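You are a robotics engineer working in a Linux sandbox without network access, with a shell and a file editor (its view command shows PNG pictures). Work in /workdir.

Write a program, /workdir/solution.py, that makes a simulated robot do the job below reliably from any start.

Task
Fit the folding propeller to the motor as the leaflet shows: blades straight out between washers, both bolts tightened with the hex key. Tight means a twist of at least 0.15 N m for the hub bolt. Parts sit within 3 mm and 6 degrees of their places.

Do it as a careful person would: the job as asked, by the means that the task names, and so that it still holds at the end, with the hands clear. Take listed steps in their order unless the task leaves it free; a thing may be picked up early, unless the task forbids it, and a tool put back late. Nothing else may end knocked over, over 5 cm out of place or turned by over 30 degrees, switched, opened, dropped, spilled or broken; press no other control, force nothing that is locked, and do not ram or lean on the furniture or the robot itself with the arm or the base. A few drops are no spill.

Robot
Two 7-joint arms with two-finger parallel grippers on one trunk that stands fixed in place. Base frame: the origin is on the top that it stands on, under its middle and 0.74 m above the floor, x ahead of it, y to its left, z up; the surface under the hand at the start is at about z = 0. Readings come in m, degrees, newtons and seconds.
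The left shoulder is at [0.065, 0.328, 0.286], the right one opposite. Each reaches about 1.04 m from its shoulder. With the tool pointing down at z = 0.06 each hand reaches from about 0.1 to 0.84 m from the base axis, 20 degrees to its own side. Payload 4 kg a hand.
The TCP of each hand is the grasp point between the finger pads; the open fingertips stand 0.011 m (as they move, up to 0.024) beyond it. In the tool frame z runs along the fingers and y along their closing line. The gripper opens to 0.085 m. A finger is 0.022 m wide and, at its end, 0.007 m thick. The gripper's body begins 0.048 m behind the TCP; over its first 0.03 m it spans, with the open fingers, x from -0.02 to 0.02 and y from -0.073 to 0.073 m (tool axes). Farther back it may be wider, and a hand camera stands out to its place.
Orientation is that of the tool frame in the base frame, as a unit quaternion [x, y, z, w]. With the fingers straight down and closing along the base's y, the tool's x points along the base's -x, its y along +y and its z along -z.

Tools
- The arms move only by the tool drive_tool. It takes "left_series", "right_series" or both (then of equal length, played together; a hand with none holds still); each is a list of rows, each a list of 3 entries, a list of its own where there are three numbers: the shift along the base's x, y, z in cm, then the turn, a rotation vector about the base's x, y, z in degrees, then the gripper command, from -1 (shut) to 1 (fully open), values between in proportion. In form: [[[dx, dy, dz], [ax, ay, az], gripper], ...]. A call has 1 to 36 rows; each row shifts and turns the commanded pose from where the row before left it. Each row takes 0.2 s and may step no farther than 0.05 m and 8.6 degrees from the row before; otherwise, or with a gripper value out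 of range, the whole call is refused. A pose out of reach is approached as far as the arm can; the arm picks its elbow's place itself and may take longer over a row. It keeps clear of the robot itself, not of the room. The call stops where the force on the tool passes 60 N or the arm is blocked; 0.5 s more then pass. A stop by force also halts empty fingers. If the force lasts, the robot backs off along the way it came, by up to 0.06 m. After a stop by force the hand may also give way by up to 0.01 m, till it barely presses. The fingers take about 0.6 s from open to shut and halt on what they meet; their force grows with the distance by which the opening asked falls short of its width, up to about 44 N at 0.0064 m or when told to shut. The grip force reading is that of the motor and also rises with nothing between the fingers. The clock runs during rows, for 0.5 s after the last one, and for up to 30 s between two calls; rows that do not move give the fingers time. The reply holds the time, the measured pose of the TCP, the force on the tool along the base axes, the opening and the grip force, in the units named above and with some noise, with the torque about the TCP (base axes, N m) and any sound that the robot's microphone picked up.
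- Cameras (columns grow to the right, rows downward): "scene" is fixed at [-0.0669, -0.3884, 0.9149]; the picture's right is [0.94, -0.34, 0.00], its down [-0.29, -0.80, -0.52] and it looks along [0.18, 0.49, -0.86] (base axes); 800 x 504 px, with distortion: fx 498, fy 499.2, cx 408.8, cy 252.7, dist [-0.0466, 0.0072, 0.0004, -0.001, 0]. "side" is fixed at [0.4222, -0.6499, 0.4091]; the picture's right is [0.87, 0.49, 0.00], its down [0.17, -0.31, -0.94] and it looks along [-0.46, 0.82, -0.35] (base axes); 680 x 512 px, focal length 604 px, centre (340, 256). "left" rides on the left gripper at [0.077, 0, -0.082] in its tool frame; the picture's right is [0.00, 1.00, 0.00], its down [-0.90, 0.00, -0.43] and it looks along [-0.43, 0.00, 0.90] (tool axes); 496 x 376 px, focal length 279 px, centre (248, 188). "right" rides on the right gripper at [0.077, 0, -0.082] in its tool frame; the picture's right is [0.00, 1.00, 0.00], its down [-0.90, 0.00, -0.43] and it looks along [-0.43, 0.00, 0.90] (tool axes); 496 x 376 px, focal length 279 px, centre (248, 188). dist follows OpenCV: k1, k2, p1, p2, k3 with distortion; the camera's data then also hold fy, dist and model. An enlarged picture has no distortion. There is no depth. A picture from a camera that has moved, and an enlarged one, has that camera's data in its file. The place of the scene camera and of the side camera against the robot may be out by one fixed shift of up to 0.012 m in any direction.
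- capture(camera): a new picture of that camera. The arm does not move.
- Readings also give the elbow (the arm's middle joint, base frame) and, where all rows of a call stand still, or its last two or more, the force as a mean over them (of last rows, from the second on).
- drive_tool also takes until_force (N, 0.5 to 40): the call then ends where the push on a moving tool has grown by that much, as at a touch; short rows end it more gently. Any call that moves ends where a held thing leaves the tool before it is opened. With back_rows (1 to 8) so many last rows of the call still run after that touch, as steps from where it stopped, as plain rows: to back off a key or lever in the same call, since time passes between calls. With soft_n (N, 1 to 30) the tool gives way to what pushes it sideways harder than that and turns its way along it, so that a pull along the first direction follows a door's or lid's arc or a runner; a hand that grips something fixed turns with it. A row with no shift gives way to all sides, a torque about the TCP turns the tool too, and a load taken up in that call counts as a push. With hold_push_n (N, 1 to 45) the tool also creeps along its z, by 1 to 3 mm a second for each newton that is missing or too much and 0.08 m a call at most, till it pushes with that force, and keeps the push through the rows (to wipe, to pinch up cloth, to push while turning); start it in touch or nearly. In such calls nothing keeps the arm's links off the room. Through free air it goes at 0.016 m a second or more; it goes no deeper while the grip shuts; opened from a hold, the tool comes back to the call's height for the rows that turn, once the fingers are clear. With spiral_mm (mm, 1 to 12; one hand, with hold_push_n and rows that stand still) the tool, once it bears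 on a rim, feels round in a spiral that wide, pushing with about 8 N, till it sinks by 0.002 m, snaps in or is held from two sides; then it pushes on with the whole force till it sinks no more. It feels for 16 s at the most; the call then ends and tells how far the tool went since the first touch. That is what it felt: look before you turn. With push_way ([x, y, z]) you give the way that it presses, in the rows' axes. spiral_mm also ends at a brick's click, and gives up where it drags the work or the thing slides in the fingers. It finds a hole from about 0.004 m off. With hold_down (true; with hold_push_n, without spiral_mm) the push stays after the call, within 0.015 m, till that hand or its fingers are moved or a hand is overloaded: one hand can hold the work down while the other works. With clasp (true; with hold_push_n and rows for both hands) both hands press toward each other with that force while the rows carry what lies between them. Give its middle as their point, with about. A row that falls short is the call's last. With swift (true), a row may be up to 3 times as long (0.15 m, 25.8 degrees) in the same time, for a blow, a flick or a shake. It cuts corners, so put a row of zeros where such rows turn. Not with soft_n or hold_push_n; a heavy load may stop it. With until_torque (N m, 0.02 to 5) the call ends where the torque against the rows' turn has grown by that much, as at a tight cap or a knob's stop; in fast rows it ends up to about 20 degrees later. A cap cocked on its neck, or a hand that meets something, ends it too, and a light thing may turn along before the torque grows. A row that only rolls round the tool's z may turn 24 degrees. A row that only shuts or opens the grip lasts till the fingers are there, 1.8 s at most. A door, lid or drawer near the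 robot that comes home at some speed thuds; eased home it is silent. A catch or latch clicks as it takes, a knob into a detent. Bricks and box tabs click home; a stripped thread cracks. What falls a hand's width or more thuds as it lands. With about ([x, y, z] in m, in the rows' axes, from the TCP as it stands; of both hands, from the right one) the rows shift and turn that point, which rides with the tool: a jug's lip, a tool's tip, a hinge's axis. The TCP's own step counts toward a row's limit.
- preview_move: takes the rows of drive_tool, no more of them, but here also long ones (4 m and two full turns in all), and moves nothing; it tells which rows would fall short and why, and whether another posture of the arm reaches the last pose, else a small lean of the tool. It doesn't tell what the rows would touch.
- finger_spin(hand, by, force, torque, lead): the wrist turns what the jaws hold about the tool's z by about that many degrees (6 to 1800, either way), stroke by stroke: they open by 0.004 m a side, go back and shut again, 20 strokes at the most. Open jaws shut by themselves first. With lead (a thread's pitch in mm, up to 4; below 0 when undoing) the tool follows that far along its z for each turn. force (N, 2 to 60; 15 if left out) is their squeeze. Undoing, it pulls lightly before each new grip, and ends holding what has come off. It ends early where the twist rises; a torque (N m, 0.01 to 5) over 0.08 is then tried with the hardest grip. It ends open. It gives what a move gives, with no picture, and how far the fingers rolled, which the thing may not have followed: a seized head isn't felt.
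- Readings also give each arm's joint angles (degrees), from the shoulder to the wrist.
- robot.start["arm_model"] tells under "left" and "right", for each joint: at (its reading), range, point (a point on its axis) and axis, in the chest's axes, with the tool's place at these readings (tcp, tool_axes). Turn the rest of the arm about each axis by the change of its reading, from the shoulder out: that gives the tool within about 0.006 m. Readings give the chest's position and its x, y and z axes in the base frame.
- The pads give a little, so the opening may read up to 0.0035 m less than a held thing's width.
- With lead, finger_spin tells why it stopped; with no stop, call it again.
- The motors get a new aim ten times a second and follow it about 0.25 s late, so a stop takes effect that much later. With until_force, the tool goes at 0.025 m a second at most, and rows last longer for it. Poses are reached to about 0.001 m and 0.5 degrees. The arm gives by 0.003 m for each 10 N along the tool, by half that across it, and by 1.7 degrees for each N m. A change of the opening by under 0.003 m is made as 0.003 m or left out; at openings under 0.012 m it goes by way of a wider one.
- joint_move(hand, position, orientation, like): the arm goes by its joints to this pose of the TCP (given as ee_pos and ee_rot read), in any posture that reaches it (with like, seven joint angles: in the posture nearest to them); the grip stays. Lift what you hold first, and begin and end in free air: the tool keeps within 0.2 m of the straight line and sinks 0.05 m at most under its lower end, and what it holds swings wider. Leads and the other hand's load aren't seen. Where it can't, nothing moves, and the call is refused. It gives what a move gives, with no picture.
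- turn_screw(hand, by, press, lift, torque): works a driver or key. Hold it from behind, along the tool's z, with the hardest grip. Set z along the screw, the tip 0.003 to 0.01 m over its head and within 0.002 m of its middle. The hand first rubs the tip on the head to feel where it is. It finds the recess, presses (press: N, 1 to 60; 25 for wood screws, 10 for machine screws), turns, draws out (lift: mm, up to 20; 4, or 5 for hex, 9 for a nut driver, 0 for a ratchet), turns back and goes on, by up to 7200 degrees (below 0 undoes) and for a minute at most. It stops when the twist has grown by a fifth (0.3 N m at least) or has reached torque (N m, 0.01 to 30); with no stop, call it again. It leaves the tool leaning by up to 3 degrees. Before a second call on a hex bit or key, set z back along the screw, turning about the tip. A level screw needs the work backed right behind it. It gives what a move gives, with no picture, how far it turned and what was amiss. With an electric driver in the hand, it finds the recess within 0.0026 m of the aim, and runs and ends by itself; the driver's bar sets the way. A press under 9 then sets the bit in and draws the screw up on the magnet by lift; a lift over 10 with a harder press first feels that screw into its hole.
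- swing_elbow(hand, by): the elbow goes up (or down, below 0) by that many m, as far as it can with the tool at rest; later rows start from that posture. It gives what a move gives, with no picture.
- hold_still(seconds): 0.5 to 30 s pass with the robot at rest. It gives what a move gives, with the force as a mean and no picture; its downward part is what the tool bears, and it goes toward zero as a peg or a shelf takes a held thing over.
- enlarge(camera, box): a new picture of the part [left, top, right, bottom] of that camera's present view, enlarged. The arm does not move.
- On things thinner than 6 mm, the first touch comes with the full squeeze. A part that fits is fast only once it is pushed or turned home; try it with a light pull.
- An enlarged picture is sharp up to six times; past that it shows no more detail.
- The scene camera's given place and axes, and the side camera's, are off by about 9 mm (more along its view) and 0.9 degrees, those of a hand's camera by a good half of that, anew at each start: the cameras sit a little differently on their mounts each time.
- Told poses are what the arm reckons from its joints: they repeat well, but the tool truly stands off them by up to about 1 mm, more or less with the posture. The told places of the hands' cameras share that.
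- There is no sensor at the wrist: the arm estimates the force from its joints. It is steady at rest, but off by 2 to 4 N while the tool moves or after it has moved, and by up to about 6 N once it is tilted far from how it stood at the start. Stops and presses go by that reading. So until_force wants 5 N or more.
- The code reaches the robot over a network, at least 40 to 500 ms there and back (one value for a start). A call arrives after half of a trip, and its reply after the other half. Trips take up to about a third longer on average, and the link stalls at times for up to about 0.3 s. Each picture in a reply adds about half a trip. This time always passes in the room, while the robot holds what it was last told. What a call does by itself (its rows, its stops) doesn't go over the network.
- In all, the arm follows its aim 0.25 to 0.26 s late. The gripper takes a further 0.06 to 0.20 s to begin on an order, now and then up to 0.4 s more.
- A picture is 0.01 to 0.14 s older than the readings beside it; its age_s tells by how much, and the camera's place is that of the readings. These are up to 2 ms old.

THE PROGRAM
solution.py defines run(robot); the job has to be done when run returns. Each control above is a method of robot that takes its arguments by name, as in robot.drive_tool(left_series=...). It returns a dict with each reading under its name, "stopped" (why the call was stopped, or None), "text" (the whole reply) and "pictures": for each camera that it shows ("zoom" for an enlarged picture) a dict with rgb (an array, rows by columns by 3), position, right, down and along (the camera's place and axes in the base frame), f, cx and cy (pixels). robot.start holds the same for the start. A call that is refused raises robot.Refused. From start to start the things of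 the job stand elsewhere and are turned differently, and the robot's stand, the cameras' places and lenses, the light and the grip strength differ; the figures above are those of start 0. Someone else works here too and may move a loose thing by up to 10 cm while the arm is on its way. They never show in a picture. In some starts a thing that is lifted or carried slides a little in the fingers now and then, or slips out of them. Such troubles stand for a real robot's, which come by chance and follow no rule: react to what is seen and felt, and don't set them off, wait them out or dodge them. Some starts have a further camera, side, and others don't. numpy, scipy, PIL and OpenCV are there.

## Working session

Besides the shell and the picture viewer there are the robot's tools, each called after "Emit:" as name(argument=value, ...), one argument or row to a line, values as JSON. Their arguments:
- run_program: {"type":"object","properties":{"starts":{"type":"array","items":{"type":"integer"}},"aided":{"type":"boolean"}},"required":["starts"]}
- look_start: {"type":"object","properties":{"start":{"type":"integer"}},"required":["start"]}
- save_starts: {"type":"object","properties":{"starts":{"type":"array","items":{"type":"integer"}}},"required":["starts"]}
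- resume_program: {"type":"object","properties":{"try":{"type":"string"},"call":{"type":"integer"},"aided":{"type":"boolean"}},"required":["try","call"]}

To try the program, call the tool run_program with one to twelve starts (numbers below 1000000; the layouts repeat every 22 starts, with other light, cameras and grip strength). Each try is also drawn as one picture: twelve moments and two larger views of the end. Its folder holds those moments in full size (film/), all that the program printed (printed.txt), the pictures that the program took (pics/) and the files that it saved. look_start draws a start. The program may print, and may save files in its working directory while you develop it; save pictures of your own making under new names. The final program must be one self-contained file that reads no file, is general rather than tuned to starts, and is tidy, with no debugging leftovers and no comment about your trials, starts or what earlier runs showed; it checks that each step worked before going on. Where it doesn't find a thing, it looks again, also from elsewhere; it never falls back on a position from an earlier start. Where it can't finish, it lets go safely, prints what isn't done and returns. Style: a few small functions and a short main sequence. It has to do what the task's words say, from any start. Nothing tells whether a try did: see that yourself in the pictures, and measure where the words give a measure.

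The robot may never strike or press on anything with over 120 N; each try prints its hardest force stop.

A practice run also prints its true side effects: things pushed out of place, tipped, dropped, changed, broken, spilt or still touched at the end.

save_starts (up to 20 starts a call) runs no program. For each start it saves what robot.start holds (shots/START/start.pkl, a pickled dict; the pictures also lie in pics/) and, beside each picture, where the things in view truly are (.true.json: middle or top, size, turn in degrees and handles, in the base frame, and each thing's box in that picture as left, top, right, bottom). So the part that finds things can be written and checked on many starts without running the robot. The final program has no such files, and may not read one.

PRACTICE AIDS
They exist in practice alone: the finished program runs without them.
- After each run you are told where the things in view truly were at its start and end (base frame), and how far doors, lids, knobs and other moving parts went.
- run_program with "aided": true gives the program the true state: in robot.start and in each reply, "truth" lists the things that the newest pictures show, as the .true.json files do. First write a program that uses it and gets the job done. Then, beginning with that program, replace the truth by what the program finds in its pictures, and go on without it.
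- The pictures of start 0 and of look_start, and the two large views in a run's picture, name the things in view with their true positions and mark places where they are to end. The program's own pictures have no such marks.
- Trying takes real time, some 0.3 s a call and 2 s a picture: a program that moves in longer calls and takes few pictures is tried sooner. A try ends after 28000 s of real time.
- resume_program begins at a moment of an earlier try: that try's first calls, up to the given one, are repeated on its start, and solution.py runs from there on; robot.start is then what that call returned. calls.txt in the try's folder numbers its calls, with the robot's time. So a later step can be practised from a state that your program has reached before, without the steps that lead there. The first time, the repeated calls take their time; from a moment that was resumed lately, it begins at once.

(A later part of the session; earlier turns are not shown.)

View /tmp/a.png

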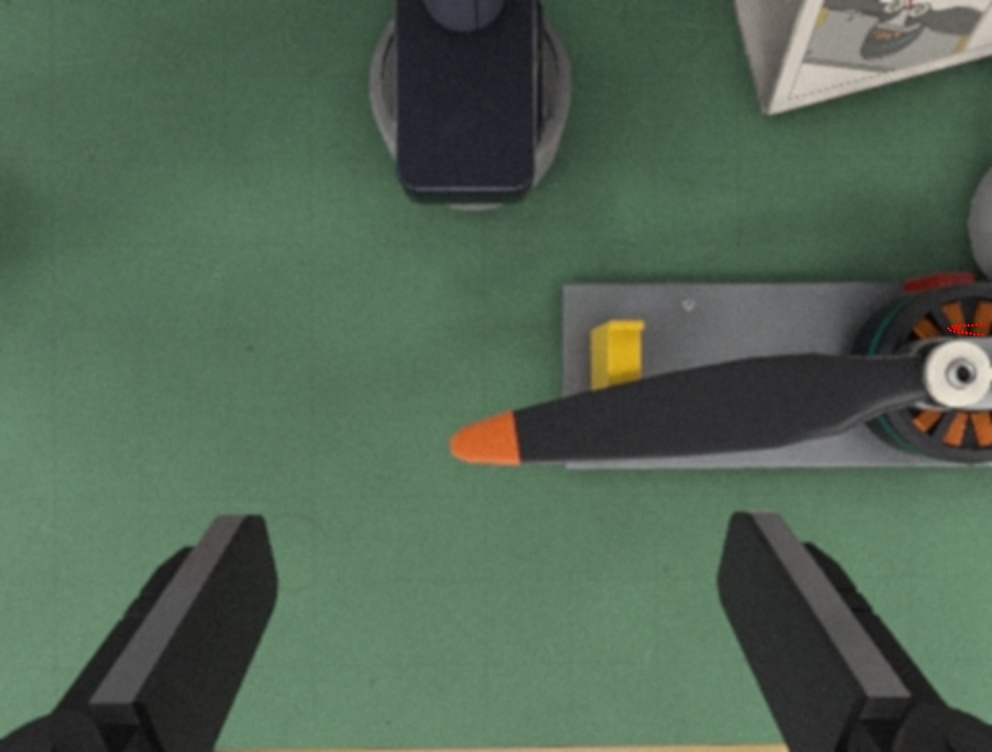

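```bash
cd /workdir/dev; wc -l src/*.py; cat src/g_finding.py
```

```text
  168 src/a_geometry.py
  159 src/b_shapes.py
  178 src/c_pictures.py
  209 src/d_arms.py
  154 src/e_room.py
  319 src/f_planning.py
  267 src/g_finding.py
  294 src/h_handling.py
  140 src/i_key.py
   95 src/j_main.py
 1983 total
# ---------------------------------------------------------------- finding

LOOKOUTS = [[(190, 620, 480), (190, 130, 480)],       # for the left arm
            [(290, 760, 450), (300, 330, 480), (60, 560, 500), (70, 110, 520)]]
FLAT = (6, 6, 0.2, 0.05, 0.05, 4)       # the doubt in the pose of a thing that lies on a known level


def lookout(room, arm, place):
    """The best posture that has the arm's camera look down from a place, between its merit and the arm. Or None."""
    space, options = Space(room, arm, 15), []
    for yaw, lean in product(range(0, 360, 45), (0, -12)):
        bonus = 3 * arm.busy + lean / 4 - 6 * np.sqrt(np.sin(np.radians(yaw / 2)))
        found = postures_for(space, [at(*place, yaw) @ pointing_down(25.6 + lean) @ at(*-arm.mount[:3, 3])], OPEN)
        options += [(merit + bonus - effort(posture, arm.joints) / 2, posture, arm) for merit, posture in found]
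    return finest(options)


def outlooks(room, near=None):
    """Takes a camera to one lookout after another, first to those round a place. Yields its arm at each."""
    close = [] if near is None else [(room.arms, at(*near[:2]) @ (*p, 1)) for p in ((0, 0, 300), *circle(120, 320, corners=4))]
    far = [([arm], np.multiply(place, (1, side, 1)))
           for places in LOOKOUTS for arm, side in zip(room.arms, (1, -1)) for place in places]
    for arms, place in close + far:
        if found := finest(lookout(room, arm, place[:3]) for arm in arms):
            _, posture, arm = found
            with suppress(Trouble):
                arm.jaws(OPEN)
                travel(room, arm, posture)
                yield arm


def masked(room, view):
    view.hand += room.robot_solids()
    return view


def doubt_in(shape, T):
    """The doubt in the pose of a thing at rest. Where it is level, its height and slant are known."""
    level = any(abs(slant(T) - slant(S)) < 0.4 for S in (at(), BOLT_LYING, BOLT_TIPPED, KEY_LYING))
    turn = 4 if shape.spins is not ROUND else 10 if slant(T) > 30 and shape is BOLT else 0.01
    return (*FLAT[:5], turn) if level else (6, 6, 2 if shape.spins is ROUND else 5, 4, 4, turn)


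def laid_out(view, shape, poses, pixel, solids):
    """The poses on the bare table, each shifted so that the pixel shows the thing's middle.

    They rest on the solids there, but not on those that stand higher over them than a step.
    """
    level, middle, found = view.sample(view.cover(solids, 0), pixel[None, None].round()).item(), shape.points.mean(0), {}
    for T, step in product(poses, (2, 14)):
        S = at(z=level) @ T
        for _ in range(2):
            ceiling = put(S, shape.points)[:, 2].min() + step
            S = at(*(view.ground(pixel, put(S, middle)[2]) - put(T, middle))[:2]) @ T
            S = rested(put(S, shape.points), [solid for solid in solids if solid[:, 2].max() < ceiling]) @ S
        found[S.round(2).tobytes()] = S
    return list(found.values())


def blobs(room, view, shape):
    """The middles of the patches of a shape's first colour that are as large as a fingernail and not accounted for."""
    colour, marks = shape.paint[0]
    known = view.cover([solid for thing in room.every(shape) for solid in thing.solids()])
    _, _, stats, middles = cv2.connectedComponentsWithStats((view.colours[colour] * (known == 0)).astype(np.uint8))
    for pixel, area in zip(middles[1:], stats[1:, 4]):
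        place = view.ground(pixel, marks[0, 2])
        if 150 < area / view.scale(place) ** 2 < 4000 and room.on_table(place):
            yield pixel


def painted_things(room, views, shape):
    """The poses at which the views show a painted shape standing on the table, the clearest first."""
    turns, mark, fits = np.array([at(z=TRAY_TOP * (shape is KEY), yaw=yaw) for yaw in range(0, 360, 3)]), shape.paint[0][1].mean(0), []
    for view, pixel in [(view, pixel) for view in views for pixel in blobs(room, view, shape)]:
        poses = at(*view.ground(pixel, put(turns[0], mark)[2])[:2]) @ turns @ at(*-mark[:2])
        if agreement(views, shape, poses).max() > 0.65:
            score, T = best_painted(views, shape, poses, (3, 3, 0, 0, 0, 1))
            fit = max((match(view, shape, [T], 5, FLAT) for view in views), key=lambda fit: fit.quality * min(fit.seen, 100))
            if score > 0.75 and fit.quality > 0.6:
                fits.append((score + fit.quality, fit.pose))
    return [T for _, T in sorted(fits, key=lambda fit: -fit[0])]


def joint_fit(views, shape, T, doubt=(5, 5, 5, 10, 10, 4)):
    return refine([(view, view.cover(view.hand)) for view in views], shape, T, doubt)


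def best_lean(views, shape, T):
    """The best fit in several views, at any slant, that leaves a shape's first colour about where the pose T has it."""
    mark = at(*shape.paint[0][1].mean(0))
    leans = product(range(-48, 49, 8 if shape is KEY else 24), (0, -4, 4))
    guesses = [T @ mark @ pose(turn=(roll, pitch, 0)) @ inv(mark) for roll, pitch in leans]
    for _ in range(3):
        fit = max((joint_fit(views, shape, S) for S in guesses), key=lambda fit: fit.quality)
        guesses = [fit.pose]
    level = joint_fit(views, shape, at(*fit.pose[:2, 3], TRAY_TOP * (shape is KEY), heading(fit.pose[:, 0])), FLAT)
    return level if level.quality > fit.quality - 0.1 and fit.pose[2, 3] < 12 else fit


def fallen_things(room, views, shape):
    """Yields the poses, at any height and slant, at which two or more views show a painted shape."""
    mark = shape.paint[0][1].mean(0)
    turns = np.array([at(yaw=yaw) @ pose(turn=(0, pitch, 0)) for yaw in range(0, 360, 4) for pitch in range(-32, 33, 8)])
    for pixel in blobs(room, views[-1], shape):
        poses = np.vstack([at(*views[-1].ground(pixel, z)) @ turns @ at(*-mark) for z in range(4, 220, 5)])
        lowest = (poses[:, 2, :3] @ shape.points[::20].T).min(1) + poses[:, 2, 3]
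        score, T = best_painted(views, shape, poses[(lowest > -8) & (lowest < 95)], (3, 3, 3, 1, 1, 1))
        if score > 0.7 and (fit := best_lean(views, shape, T)).quality > 0.6:
            yield fit.pose


def look_round(room, thing):
    """Measures a large thing from all sides, and tells a blade's or the plate's faces apart."""
    points, lying = put(thing.pose, thing.shape.points), thing.is_fallen()
    views = [masked(room, arm.zoom(points, 40)) for arm in islice(outlooks(room, thing.middle()), 5)]
    shape, turned = (FALLEN_KEY, KEY_LYING) if lying else (thing.shape, at())
    T = best_lean(views, shape, thing.pose @ inv(turned)).pose @ turned
    thing.pose = at(z=max(0, -put(T, thing.shape.points)[:, 2].min())) @ T
    if on_bare_table := shape in (BLADE, PLATE) and room.room_round(thing, [T]) > 4:
        thing.pose = at(*T[:2, 3], 0, heading(T[:, 0]))
    if shape is PLATE:
        thing.face_up = all(agreement([view], BLANK_FACE, thing.pose[None]) < 0.85 for view in views)
    elif on_bare_table:
        fits = [joint_fit(views, BLADE, thing.pose @ S) for S in (at(), BLADE_ROLLED)]
        thing.face_up = bool(np.mean([fit.pose[2, 1] for fit in fits]) > BLADE_ROLLED[2, 1] / 3)
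    elif shape is BLADE:
        thing.face_up = None        # only on the bare table does it show


def look_down_on(room, thing):
    """Measures a part on the motor from above, as far as those on top of it let it show."""
    hidden = [solid for other in room.things if other.middle()[2] > thing.middle()[2] + 2 for solid in other.solids()]
    for arm in islice(outlooks(room, thing.middle()), 2):
        view = arm.zoom(put(thing.pose, thing.shape.points), 15)
        if (fit := match(view, thing.shape, [thing.pose], 5, FLAT, hidden)).quality > 0.6:
            thing.pose = fit.pose
            return
    raise Lost(thing)


def find_leaflet(room, views):
    """The leaflet stands behind the motor, on the side to which the tray has the key."""
    behind = at(*room.the(RIG).pose[:3, 3], heading(room.the(TRAY).pose[:, 0]))
    poses = [behind @ at(*DICE.uniform((40, -220, 0, -35), (320, 220, 0, 35))) for _ in range(20000)]
    score, T = best_painted(views, LEAFLET, poses, (14, 14, 0, 0, 0, 4))
    return [T] if score > 0.7 else []


def table_outline(views):
    """The corners of the green top, as far as the views show it."""
    pixels = [np.argwhere(cv2.erode(view.colours["green"], np.ones((7, 7))))[::7, ::-1] for view in views]
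    return cv2.convexHull(np.float32([view.ground(p, 0)[:2] for view, some in zip(views, pixels) for p in some]))


def survey(room):
    """Looks the table over from above, till all the large things are found."""
    large, views = (RIG, TRAY, KEY, BLADE, PLATE), []
    for arm in outlooks(room):
        views.append(masked(room, arm.snap()))
        if len(views) < 4:
            continue
        room.table = table_outline(views)
        for shape in filter(room.lacks, large):
            room.add(shape, painted_things(room, views, shape))
        if room.every(RIG) and room.every(TRAY) and room.lacks(LEAFLET):
            room.add(LEAFLET, find_leaflet(room, views))
        if not any(map(room.lacks, (*large, LEAFLET))):
            break
    if any(map(room.lacks, (RIG, TRAY, LEAFLET))):
        raise Trouble("the motor, the tray and the leaflet are not all to be seen")
    room.unknown = 45.0


def spots(view, mask, size):
    """The pixels where something of about this size is whiter than its ground, the plainest first."""
    span, white = size * view.scale(view.ground(view.centre, 0)), view.rgb.min(2)
    odd = cv2.subtract(white, cv2.medianBlur(white, 2 * int(1.2 * span) + 1)).astype(np.float32)
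    odd = cv2.GaussianBlur(odd * (mask == 0), (0, 0), span / 3)
    peaks = np.argwhere((odd == cv2.dilate(odd, np.ones((int(span / 1.5),) * 2))) & (odd > 2))
    return sorted(peaks[:, ::-1].astype(float), key=lambda p: -odd[int(p[1]), int(p[0])])[:8]


def is_empty(view, sleeve):
    """An empty sleeve shows its black bore."""
    top = sleeve @ at(z=SLEEVE_TOP - TRAY_TOP)
    inside = view.brightness(put(top, np.vstack([circle(radius, 0) for radius in (1, 2, 3, 4)])))
    return np.percentile(inside, 20) < 0.65 * np.median(view.brightness(put(top, circle(12, 0))))


def likeness(view, shape, fit, mask):
    """How surely a fit shows a washer or a bolt: both are lighter than the ground round them."""
    light, shade = (np.median(view.brightness(put(fit.pose, marks))) for _, marks in shape.paint)
    lighter, in_sight = min(light / shade - 1, 0.5), view.shows(put(fit.pose, shape.points), mask).mean()
    return (min(fit.quality, 0.35 + 1.5 * lighter) + lighter / 4) * min(1, in_sight / 0.8)


def stray_fit(view, shape, pixel, solids):
    """The likeliest pose in which a washer or a bolt has come to rest about a pixel, after its likeness."""
    if shape is BOLT:
        poses = [at(yaw=yaw) @ T for yaw in ROUND for T in (BOLT_LYING, BOLT_TIPPED)] + [pose((0, 0, BOLT_LONG), (180, 0, 0))]
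    else:
        poses = [at()] + [at(yaw=yaw) @ pose((0, 0, z), (0, lean, 0)) for yaw in ROUND[::2] for z, lean in ((5.6, 22), (13, 60))]
    poses = laid_out(view, shape, poses, pixel, solids)
    mask = view.cover(view.hand + [solid for solid in solids if solid[:, 2].max() > poses[0][2, 3] + 7])
    trials = sorted((slide(view, shape, T, mask, 7) for T in poses), key=lambda trial: -trial[0])
    fits = [refine([(view, mask)], shape, T, doubt_in(shape, T)) for _, T in trials[:10]]
    fits = [(likeness(view, shape, fit, mask) + 0.06 * (slant(fit.pose) < 1), fit) for fit in fits]
    sure, fit = max(fits, key=lambda f: f[0] + f[1].quality - 0.5 * (slant(f[1].pose) > 150))     # a bolt's head alone fits any way up
    return sure, fit.pose


def small_things(room, arm, view, shape):
    """Yields the poses of the washers or bolts that an enlarged view shows: the seated ones, then the stray ones."""
    seats = [room.the(TRAY).pose @ T for T in (PEGS if shape is WASHER else SLEEVES)]
    seats += [plate.pose @ T for plate in room.every(PLATE) for T in HOLES if plate.step and shape is BOLT]
    for seat in seats:
        fit = match(view, shape, [seat], 3, FLAT)
        if fit.quality > 0.75 and fit.seen > 20 and (shape is WASHER or not is_empty(view, seat)):
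            yield fit.pose
    known = [solid for other in (WASHER, BOLT, LEAFLET) for thing in room.every(other) for solid in thing.solids()]
    pixels = spots(view, view.cover(view.hand + known), 30 if shape is WASHER else 18)
    strays = [stray_fit(view, shape, pixel, room.solids()) for pixel in pixels if room.on_table(view.ground(pixel, 5))]
    for sure, T in sorted(strays, key=lambda stray: -stray[0]):
        if sure > 0.5:
            place = Thing(shape, T).middle()
            close = arm.zoom(place, 40)
            sure, T = stray_fit(close, shape, close.project(place), room.solids())
            if sure > 0.6:
                yield T


def search(room, shape, near):
    """Looks for the lacking things of a shape, first about a place, then all over the table."""
    views, known = [], len(room.things)
    for arm in outlooks(room, near):
        whole = masked(room, arm.snap())
        views = [*views[-2:], whole]
        if shape in (WASHER, BOLT):
            for tile in sorted(product((-1, 0, 1), repeat=2), key=norm):
                place = whole.ground(whole.centre + tile * whole.size / 3, 0) if any(tile) else near
                if room.lacks(shape) and room.on_table(place, -60):
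                    room.add(shape, small_things(room, arm, masked(room, arm.zoom(place, 115)), shape))
        elif len(views) > 1:
            room.add(shape, fallen_things(room, views, shape))
            room.add(KEY, (T @ KEY_LYING for T in fallen_things(room, views, FALLEN_KEY)))
        if not room.lacks(shape):
            break
    else:
        raise Trouble(f"a {shape.name} is nowhere to be seen")
    for thing in room.things[known:] if shape not in (WASHER, BOLT) else ():
        look_round(room, thing)


def survey_tray(room):
    """Measures the tray from close by, and finds the washers and bolts."""
    tray = room.the(TRAY)
    arm = next(outlooks(room, put(tray.pose, (-85, 0, 0))))
    view = masked(room, arm.zoom(put(tray.pose, (-85, 0, TRAY_TOP)), 115))
    fit = match(view, TRAY, [tray.pose], 12, FLAT)
    if fit.quality > 0.6:
        tray.pose = fit.pose
    for shape in (WASHER, BOLT):
        room.add(shape, small_things(room, arm, view, shape))
    for shape in filter(room.lacks, COUNT):
        search(room, shape, tray.middle())
```

```bash
cd /workdir/dev; cat src/j_main.py; cat knock.py
```

```text
# ---------------------------------------------------------------- main

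Step = namedtuple("Step", "words work number shape base seat")
PLATE_STEP, KEY_STEP = 7, 10        # the key follows the nine parts


def stack():
    """The leaflet's parts in their order: each with the thing that it goes on, and its seat there."""
    z = BAR_TOP
    for shape, thick in ((WASHER, WASHER_THICK), (BLADE, ROOT_THICK), (WASHER, WASHER_THICK)):
        yield from ((shape, RIG, at(yaw=yaw) @ at(POST, 0, z)) for yaw in (0, 180))
        z += thick
    yield PLATE, RIG, at(z=z)
    yield from ((BOLT, PLATE, hole) for hole in HOLES)


def fittings():
    return [Step(f"fit a {part[0].name}", fit_part, number, *part) for number, part in enumerate(stack(), 1)]


def open_steps(room):
    """What is still to do, in its order."""
    key = (KEY_STEP, KEY, TRAY, room.key_seat)
    steps = [step for step in [*fittings(), Step("put the key in its tube", fit_part, *key)]
             if all(thing.step != step.number for thing in room.things)]
    return steps + [Step("tighten a bolt", key_round, *key)] * (2 - sum(bolt.tight for bolt in room.every(BOLT)))


def find_again(room, thing):
    room.things.remove(thing)
    search(room, thing.shape, thing.middle())


def inspect(room):
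    """Looks whether the fitted plate, washers and blades are still in their seats, as far as they lie open."""
    for step in fittings()[PLATE_STEP - 1::-1]:
        for part in [thing for thing in room.things if thing.step == step.number and room.lies_open(thing)]:
            try:
                part.step = None
                look_down_on(room, part)
                check_seat(room, part, step, FROM_AFAR)
            except Lost:
                find_again(room, part)


def work(room):
    """Takes step after step and tries again what fails. After a mishap, and at the end, it looks the work over."""
    fewest = np.inf
    while steps := open_steps(room):
        room.setbacks, fewest = room.setbacks + 1 if len(steps) >= fewest else 0, min(fewest, len(steps))
        if room.setbacks > 24:
            raise Trouble(f"it does not work to {steps[0].words}")
        lost = []
        try:
            steps[0].work(room, steps[0])
        except Lost as trouble:
            lost.append(trouble.thing)
        except Trouble as trouble:
            print(f"Trying again: {trouble}.")
        lost += [let_go(arm) for arm in room.arms if arm.part]
        for thing in lost:
            find_again(room, thing)
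        if lost or not open_steps(room):
            inspect(room)


def get_ready(room):
    for arm in room.arms:
        arm.rise_to(400)
    for arm in room.arms:
        arm.calibrate()
    survey(room)
    survey_tray(room)
    key = room.the(KEY)
    key.step, room.key_seat = KEY_STEP, at(z=TRAY_TOP, yaw=heading((inv(room.the(TRAY).pose) @ key.pose)[:, 0]))


def clear_away(room):
    """Puts down whatever is still in a hand, and parks the arms."""
    for arm in room.arms:
        if arm.part:
            let_go(arm)
    for arm in room.arms:
        if arm.busy:
            travel(room, arm, PARKED)


def run(robot):
    room = Room(robot)
    try:
        get_ready(room)
        work(room)
    except Trouble as trouble:
        print(f"Stopped: {trouble}. Not done: {', '.join(step.words for step in open_steps(room))}.")
    clear_away(room)
import sys,os; os.environ['OMP_NUM_THREADS']='1'; sys.path.insert(0,'/workdir/dev')
import sol,dbg,time; dbg.hook()
from sol import *
FOLDER,K='060_start18',6
def knock(room,blade,yaw):
    goal=blade.pose
    arm,posture,(_,first,*swing,above)=sol.plan_swing(room,blade,goal)
    hand=inv(first)@goal
    arm.jaws(60); travel(room,arm,posture); arm.move(first,stride=5); arm.jaws(50,45,40,0); dbg.log('knock gap',arm.gap,arm.side)
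    for y in np.linspace(0,yaw,5): arm.move(goal@at(yaw=y)@pose(turn=(0,-3.5,0))@inv(hand),stride=5); dbg.log('  F',arm.force.round())
    arm.jaws(60); arm.rise_to(above[2,3])
def blades(): dbg.log('TRUTH',[(t['centre'],t['yaw'],t['tilt']) for t in dbg.R[0].truth if 'blade' in t['name'] or 'nylon' in t['name'] and t['centre'][2]>.06])
def run(robot):
    room,_=dbg.load(robot,'/workdir/runs/%s/state_%d.pkl'%(FOLDER,K))
    steps=sol.fittings()
    sol.inspect(room); blades()
    for number,yaw in ((3,-7),(4,8),(3,20),(4,-30),(3,13)):
        blade=[t for t in room.things if t.step==number][0]
        dbg.log('KNOCK',number,yaw)
        try: knock(room,blade,yaw)
        except Trouble as e: dbg.log('no knock',e); continue
        sol.inspect(room); blades()
        for _ in range(4):
            step=sol.open_steps(room)[0]
            if step.number>6: break
            try: sol.fit_part(room,step)
            except Lost as e: sol.find_again(room,e.thing)
            except Trouble as e: pass
            blades()
    sol.clear_away(room)
```

```bash
cd /workdir/dev; cat src/h_handling.py
```

```text
# ---------------------------------------------------------------- handling

FROM_AFAR = 5.0     # how far off a part may seem when it is seen from a lookout
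ASIDE = np.array([at(*shift) for radius in (20, 40, 60) for shift in circle(radius, 0, corners=12)])
PECKS = [(0, 0)] * 2 + [tuple(p[:2]) for r, count in ((0.9, 6), (1.9, 8), (2.9, 9)) for p in circle(r, 0, corners=count)]


def close_up(arm, thing):
    """An enlarged picture of a thing, or of a blade's root."""
    points = thing.shape.points
    return arm.zoom(put(thing.pose, points[points[:, 0] < 70]), 20 if thing.shape is BOLT else 13)


def look_again(room, arm, thing):
    """Measures a thing anew from close by."""
    arm.jaws(LOOKING)
    shape, view, others = thing.shape, close_up(arm, thing), room.solids(but=thing)
    if shape in (WASHER, BOLT) and slant(thing.pose) > 3:
        (sure, T), least = stray_fit(view, shape, view.project(thing.middle()), others), 0.4
    else:
        hidden, doubt = [solid for solid in others if solid[:, 2].max() > thing.middle()[2]], doubt_in(shape, thing.pose)
        rolled = BLADE_ROLLED if shape is BLADE and thing.face_up is False else at()
        guesses = [at(z=z) @ thing.pose @ rolled for z in ((0, -6, 6) if doubt[2] > 2 else (0,))]
        fit = match(view, shape, guesses, 8, doubt, hidden)
        sure, T, least = fit.quality, fit.pose @ inv(rolled), 0.75 if shape is BOLT else 0.6
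    if sure < least:
        raise Lost(thing)
    thing.pose = T


def feel_down(arm, depth):
    """Lowers the hand till it, or what it holds, touches. Tells whether it did within the depth."""
    return bool(arm.move(at(z=-depth) @ arm.aim, stride=1.5, until_force=7))


def pick(room, thing, stop):
    """Takes a part up. Gives the stop at which it can be put back."""
    arm, grip, tries = stop.arm, stop.grasp, room.misses_at(thing)
    arm.jaws(LOOKING)
    travel(room, arm, stop.posture)
    room.misses.append(stop)
    with suppress(*[Lost] * (tries > 0)):       # found here a second time, it is only hidden from this side
        look_again(room, arm, thing)
    change = min((step_between(stop.pose, thing.pose @ at(yaw=spin)) for spin in thing.shape.spins), key=lambda s: norm(s[3:]))
    if norm(change[:3]) > 9 or norm(change[3:]) > 12:
        raise Trouble(f"the {thing.shape.name} has moved")
    thing.pose = nudged(stop.pose, change)
    tool = thing.pose @ inv(grip.in_hand)
    arm.jaws(grip.opening)
    try:
        arm.move(at(z=14) @ tool)
        touched = feel_down(arm, 14 + grip.delve)
        if touched and arm.tool[2, 3] > tool[2, 3] + 2.5:
            raise Trouble(f"the hand met something above the {thing.shape.name}")
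        if touched and thing.shape is WASHER:
            arm.move(at(z=-1.5) @ arm.tool)         # or the fingertips would ride up over it
        arm.jaws(*(33, 30, 27, 24) * (thing.shape is WASHER), 0)       # snapped at, a washer jumps away
        if abs(arm.gap + 1 - grip.width) > 4:
            arm.jaws(grip.opening)
            raise Lost(thing)
        arm.part, arm.in_hand, arm.least_gap, thing.step = thing, inv(arm.tool) @ thing.pose, arm.gap - 4, None
        back = stop._replace(pose=at(z=grip.drop) @ arm.held)
    finally:
        arm.move(at(z=RISE) @ tool)
    room.misses.pop()
    return back


def marks_of(base):
    return put(base.pose, np.vstack([loop for loop, _ in MARKS[base.shape].rims]))


def base_at(room, T):
    """The thing that has a seat at the pose T, or None for a plain place."""
    bases = [plate for plate in room.every(PLATE) if plate.step] + [room.the(RIG), room.the(TRAY)]
    return next((base for base in bases if norm(marks_of(base)[:, :2] - T[:2, 3], axis=1).min() < 25), None)


def seat_on(base, T):
    """The pose T in the frame of a base, centred on the hole or post that it is meant for."""
    seat = inv(base.pose) @ T
    for centre in (loop.mean(0)[:2] for loop, _ in MARKS[base.shape].rims):
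        if norm(centre - seat[:2, 3]) < 8:
            seat[:2, 3] = centre
    return seat


def free_poses(room, arm, poses):
    """Those of the poses, all close by, to which the hand can bring what it holds."""
    space = Space(room, arm, without=arm.part)
    return (T for T in poses if space.on_the_way(arm.chain.polished(arm.joints[None], T @ inv(arm.in_hand))) > 3)


def vantage(room, arm, marks, T):
    """A pose near T for the held part, at which the camera sees the marks past it."""
    view, part = arm.wide_view, arm.part

    def sight(S):
        tool = S @ inv(arm.in_hand)
        view.camera = tool @ arm.mount
        solids = [put(tool, solid) for solid in finger_solids(arm.gap)] + part.shape.placed(S) + room.solids(but=part)
        return min(view.shows(marks + (0, 0, 0.5), view.cover(solids, 1)).mean(), 0.45) - distance(S, T) / 400

    return next(free_poses(room, arm, takewhile(lambda S: S is not T, sorted([T, *(ASIDE @ T)], key=sight, reverse=True))), T)


def check_hold(arm):
    """Measures how the part sits in the fingers."""
    shape = arm.part.shape
    lean, (slip, turn) = 0.3 if shape is BOLT else 3, (0.1, 0.01) if shape.spins is ROUND else (1, 2)
    fit = match(close_up(arm, arm.part), shape, [arm.held], 8, (3, 3, slip, lean, lean, turn))
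    if fit.quality > 0.5:
        arm.in_hand = inv(arm.tool) @ fit.pose


def check_key_hold(room, arm, T):
    """The same for the key, which may have swung or slid. Its dark tip needs a place near T with plain ground behind it."""
    sight = (arm.held - arm.tool @ arm.mount)[:3, 3]
    clutter = np.vstack([put(thing.pose, thing.shape.points) for thing in room.things if thing is not arm.part])
    clutter, fits = clutter[clutter[:, 2] > 12], []
    shifts = [pose((0, 0, KEY_LONG - 12 - slip), (0, swing, 0)) @ at(z=12 - KEY_LONG)
              for slip, swing in product((0, 4, 8), np.arange(-15, 16, 1.5))]
    plainest = sorted(ASIDE @ T, key=lambda S: -norm(np.cross(clutter - S[:3, 3], sight), axis=1).min())
    for S in [*islice(free_poses(room, arm, plainest), 4), T]:
        arm.bring(S)
        fit = match(close_up(arm, arm.part), HELD_KEY, arm.held @ np.array(shifts), 8, (3, 3, 2, 3, 3, 2))
        fits.append((fit.quality, inv(arm.tool) @ fit.pose))
        if fit.quality > 0.88:
            break
    arm.in_hand = finest([(0.7, arm.in_hand), *fits])[1]


def line_up(room, arm, base, seat):
    """Measures the held part and the base that has its seat. Gives the height at which it is clear of the base."""
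    goal, marks = base.pose @ seat, marks_of(base)
    marks = marks[norm(marks[:, :2] - goal[:2, 3], axis=1) < (70 if base.shape is not TRAY else 10)]
    clear = max(marks[:, 2].max() - goal[2, 3], 0) + 4
    above = at(z=clear + 4) @ goal
    arm.bring(vantage(room, arm, marks, above))
    view = arm.zoom(marks.mean(0), np.ptp(marks[:, :2], axis=0).max() / 2 + 18)
    fit = match(view, MARKS[base.shape], [base.pose], 6, (4, 4, 0.05, 0.01, 0.01, 0.5), room.solids(but=base))
    if fit.quality > 0.6:
        base.pose = fit.pose
    if arm.part.shape is KEY:
        check_key_hold(room, arm, above)
    else:
        check_hold(arm)
    return clear


def lower_onto(room, arm, goal):
    """Lowers the held part to its goal, feeling round for the seat where it catches. Gives the goal as found."""
    base = base_at(room, goal)
    if not base:
        arm.bring(at(z=14) @ goal)
        feel_down(arm, 15)
        return goal
    seat = seat_on(base, goal)
    for attempt, peck in enumerate(PECKS):
        if attempt in (0, 1, 8, 16):
            clear = line_up(room, arm, base, seat)
        above = at(*peck, clear) @ base.pose @ seat
        arm.bring(above)
        feel_down(arm, clear + 1)
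        if arm.held[2, 3] < goal[2, 3] + max(1.8, 0.4 * (clear - 4)):
            return base.pose @ seat
        arm.bring(above)
    raise Trouble(f"the {arm.part.shape.name} does not go onto its seat")


def set_down(room, stop):
    arm, part = stop.arm, stop.arm.part
    travel(room, arm, stop.posture)
    height, goal = arm.tool[2, 3], stop.pose
    try:
        with suppress(Lost):        # it may have dropped into its seat
            goal = lower_onto(room, arm, goal)
            for T in way_on(part.shape, goal, stop.grasp)[0]:
                arm.move(T)
        part.pose, arm.part = at(z=-stop.grasp.drop) @ goal, None
        arm.jaws(stop.grasp.opening)
        for T in way_on(part.shape, goal, stop.grasp)[1]:
            arm.move(T)
    finally:
        arm.rise_to(height)
    if not part.face_up:
        raise Lost(part)        # it has to be looked at from all sides
    look_again(room, arm, part)


def let_go(arm):
    """Lowers what a hand holds till it rests, wherever that is, and opens. Gives the thing."""
    part, arm.part, height = arm.part, None, arm.tool[2, 3]
    arm.move(at(z=-height) @ arm.tool, stride=20, until_force=7)
    arm.jaws(arm.gap + 12)
    arm.rise_to(height)
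    return part


def carry(room, thing, move):
    """Takes a part from one stop to another. If it can't be set down there, it goes back."""
    back = pick(room, thing, move.first)
    try:
        set_down(room, move.second)
    except Trouble:
        if back.arm.part:
            set_down(room, back)
        raise


def drag(room, thing):
    """Presses the shut fingertips on a part that can't be grasped where it is, and draws it into the open."""
    arm, posture, tool, shift = plan_drag(room, thing)
    outside = at(*shift[:2], 6) @ tool
    arm.jaws(0)
    travel(room, arm, posture)
    arm.move(outside)
    if not arm.move(at(z=6) @ tool, stride=5, until_force=12):
        feel_down(arm, 18)
        arm.move(at(z=-1.5) @ arm.tool)
        arm.move(at(*shift) @ arm.aim, stride=5, until_force=20)
    arm.move(outside)
    arm.rise_to(tool[2, 3] + RISE)
    thing.pose = at(*shift) @ thing.pose
    raise Lost(thing)


def straighten(room, blade, goal):
    """Turns a blade that is on its post, but off its rest, back onto it. That undoes any tightening."""
    arm, posture, (_, first, *swing, above) = plan_swing(room, blade, goal)
    arm.jaws(60)
    travel(room, arm, posture)
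    if not arm.move(first, stride=5, until_force=7):
        arm.jaws(50, 45, 40, 0)
        for T in swing:
            arm.move(T, stride=5, until_force=15)
        arm.jaws(60)
    arm.rise_to(above[2, 3])
    for bolt in room.every(BOLT):
        bolt.tight = False
    blade.pose = goal
    look_down_on(room, blade)


def next_places(room, thing, goal):
    """Where a part may go next: to its goal, or to where it is stood up, turned over or looked at first."""
    if thing.is_fallen() and thing.shape is KEY:
        return [goal @ at(yaw=yaw) for yaw in range(0, 180, 30)]
    if thing.is_fallen():
        sleeves = [room.the(TRAY).pose @ T for T in SLEEVES]
        return [T for T in sleeves if all(distance(T, bolt.pose) > 5 for bolt in room.every(BOLT))]
    if thing.face_up:
        return [goal]
    return [T if thing.face_up is None else on_end(thing.shape, T) for T in resting_places(room, thing)]


def check_seat(room, thing, step, slack=2.5):
    """Marks a part as fitted if it was last seen in the step's seat, to within the slack. Tells whether it was."""
    goal = room.the(step.base).pose @ step.seat
    turn = min(norm(step_between(goal, thing.pose @ at(yaw=spin))[3:]) for spin in thing.shape.spins)
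    if distance(goal, thing.pose) < slack + 1.5 * (thing.shape is KEY) and turn < {BLADE: 2, PLATE: 3}.get(thing.shape, 10):
        thing.step = step.number
    return thing.step == step.number


def is_in_the_way(room, thing):
    """Whether a part lies on the motor's stand."""
    x, y, _ = put(inv(room.the(RIG).pose) @ thing.pose, thing.shape.points).T
    return ((abs(x) < 200) & (abs(y) < 52)).any()


def fit_part(room, step):
    """Moves a loose part to its seat, or a step toward it. One that has fallen on the motor comes first."""
    goal = room.the(step.base).pose @ step.seat
    loose = sorted((thing for thing in room.every(step.shape) if not thing.step),
                   key=lambda thing: distance(thing.pose, goal) + 30 * slant(thing.pose))
    loose = [thing for thing in loose if is_in_the_way(room, thing) and room.setbacks < 8] or loose
    if check_seat(room, loose[0], step):
        return
    for blade in (thing for thing in loose if thing.shape is BLADE and distance(thing.pose, goal) < 8):
        straighten(room, blade, goal)
        check_seat(room, blade, step, FROM_AFAR)
        return
    for thing in loose:
        stubborn = room.misses_at(thing) > 3 and DICE.random() < 0.5
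        if not stubborn and (move := plan_move(room, thing, next_places(room, thing, goal))):
            carry(room, thing, move)
            check_seat(room, thing, step)
            return
    if step.shape in LYING and not loose[-1].is_fallen():
        raise Trouble(f"neither arm can bring a {step.shape.name} to its place")
    drag(room, loose[-1])
```

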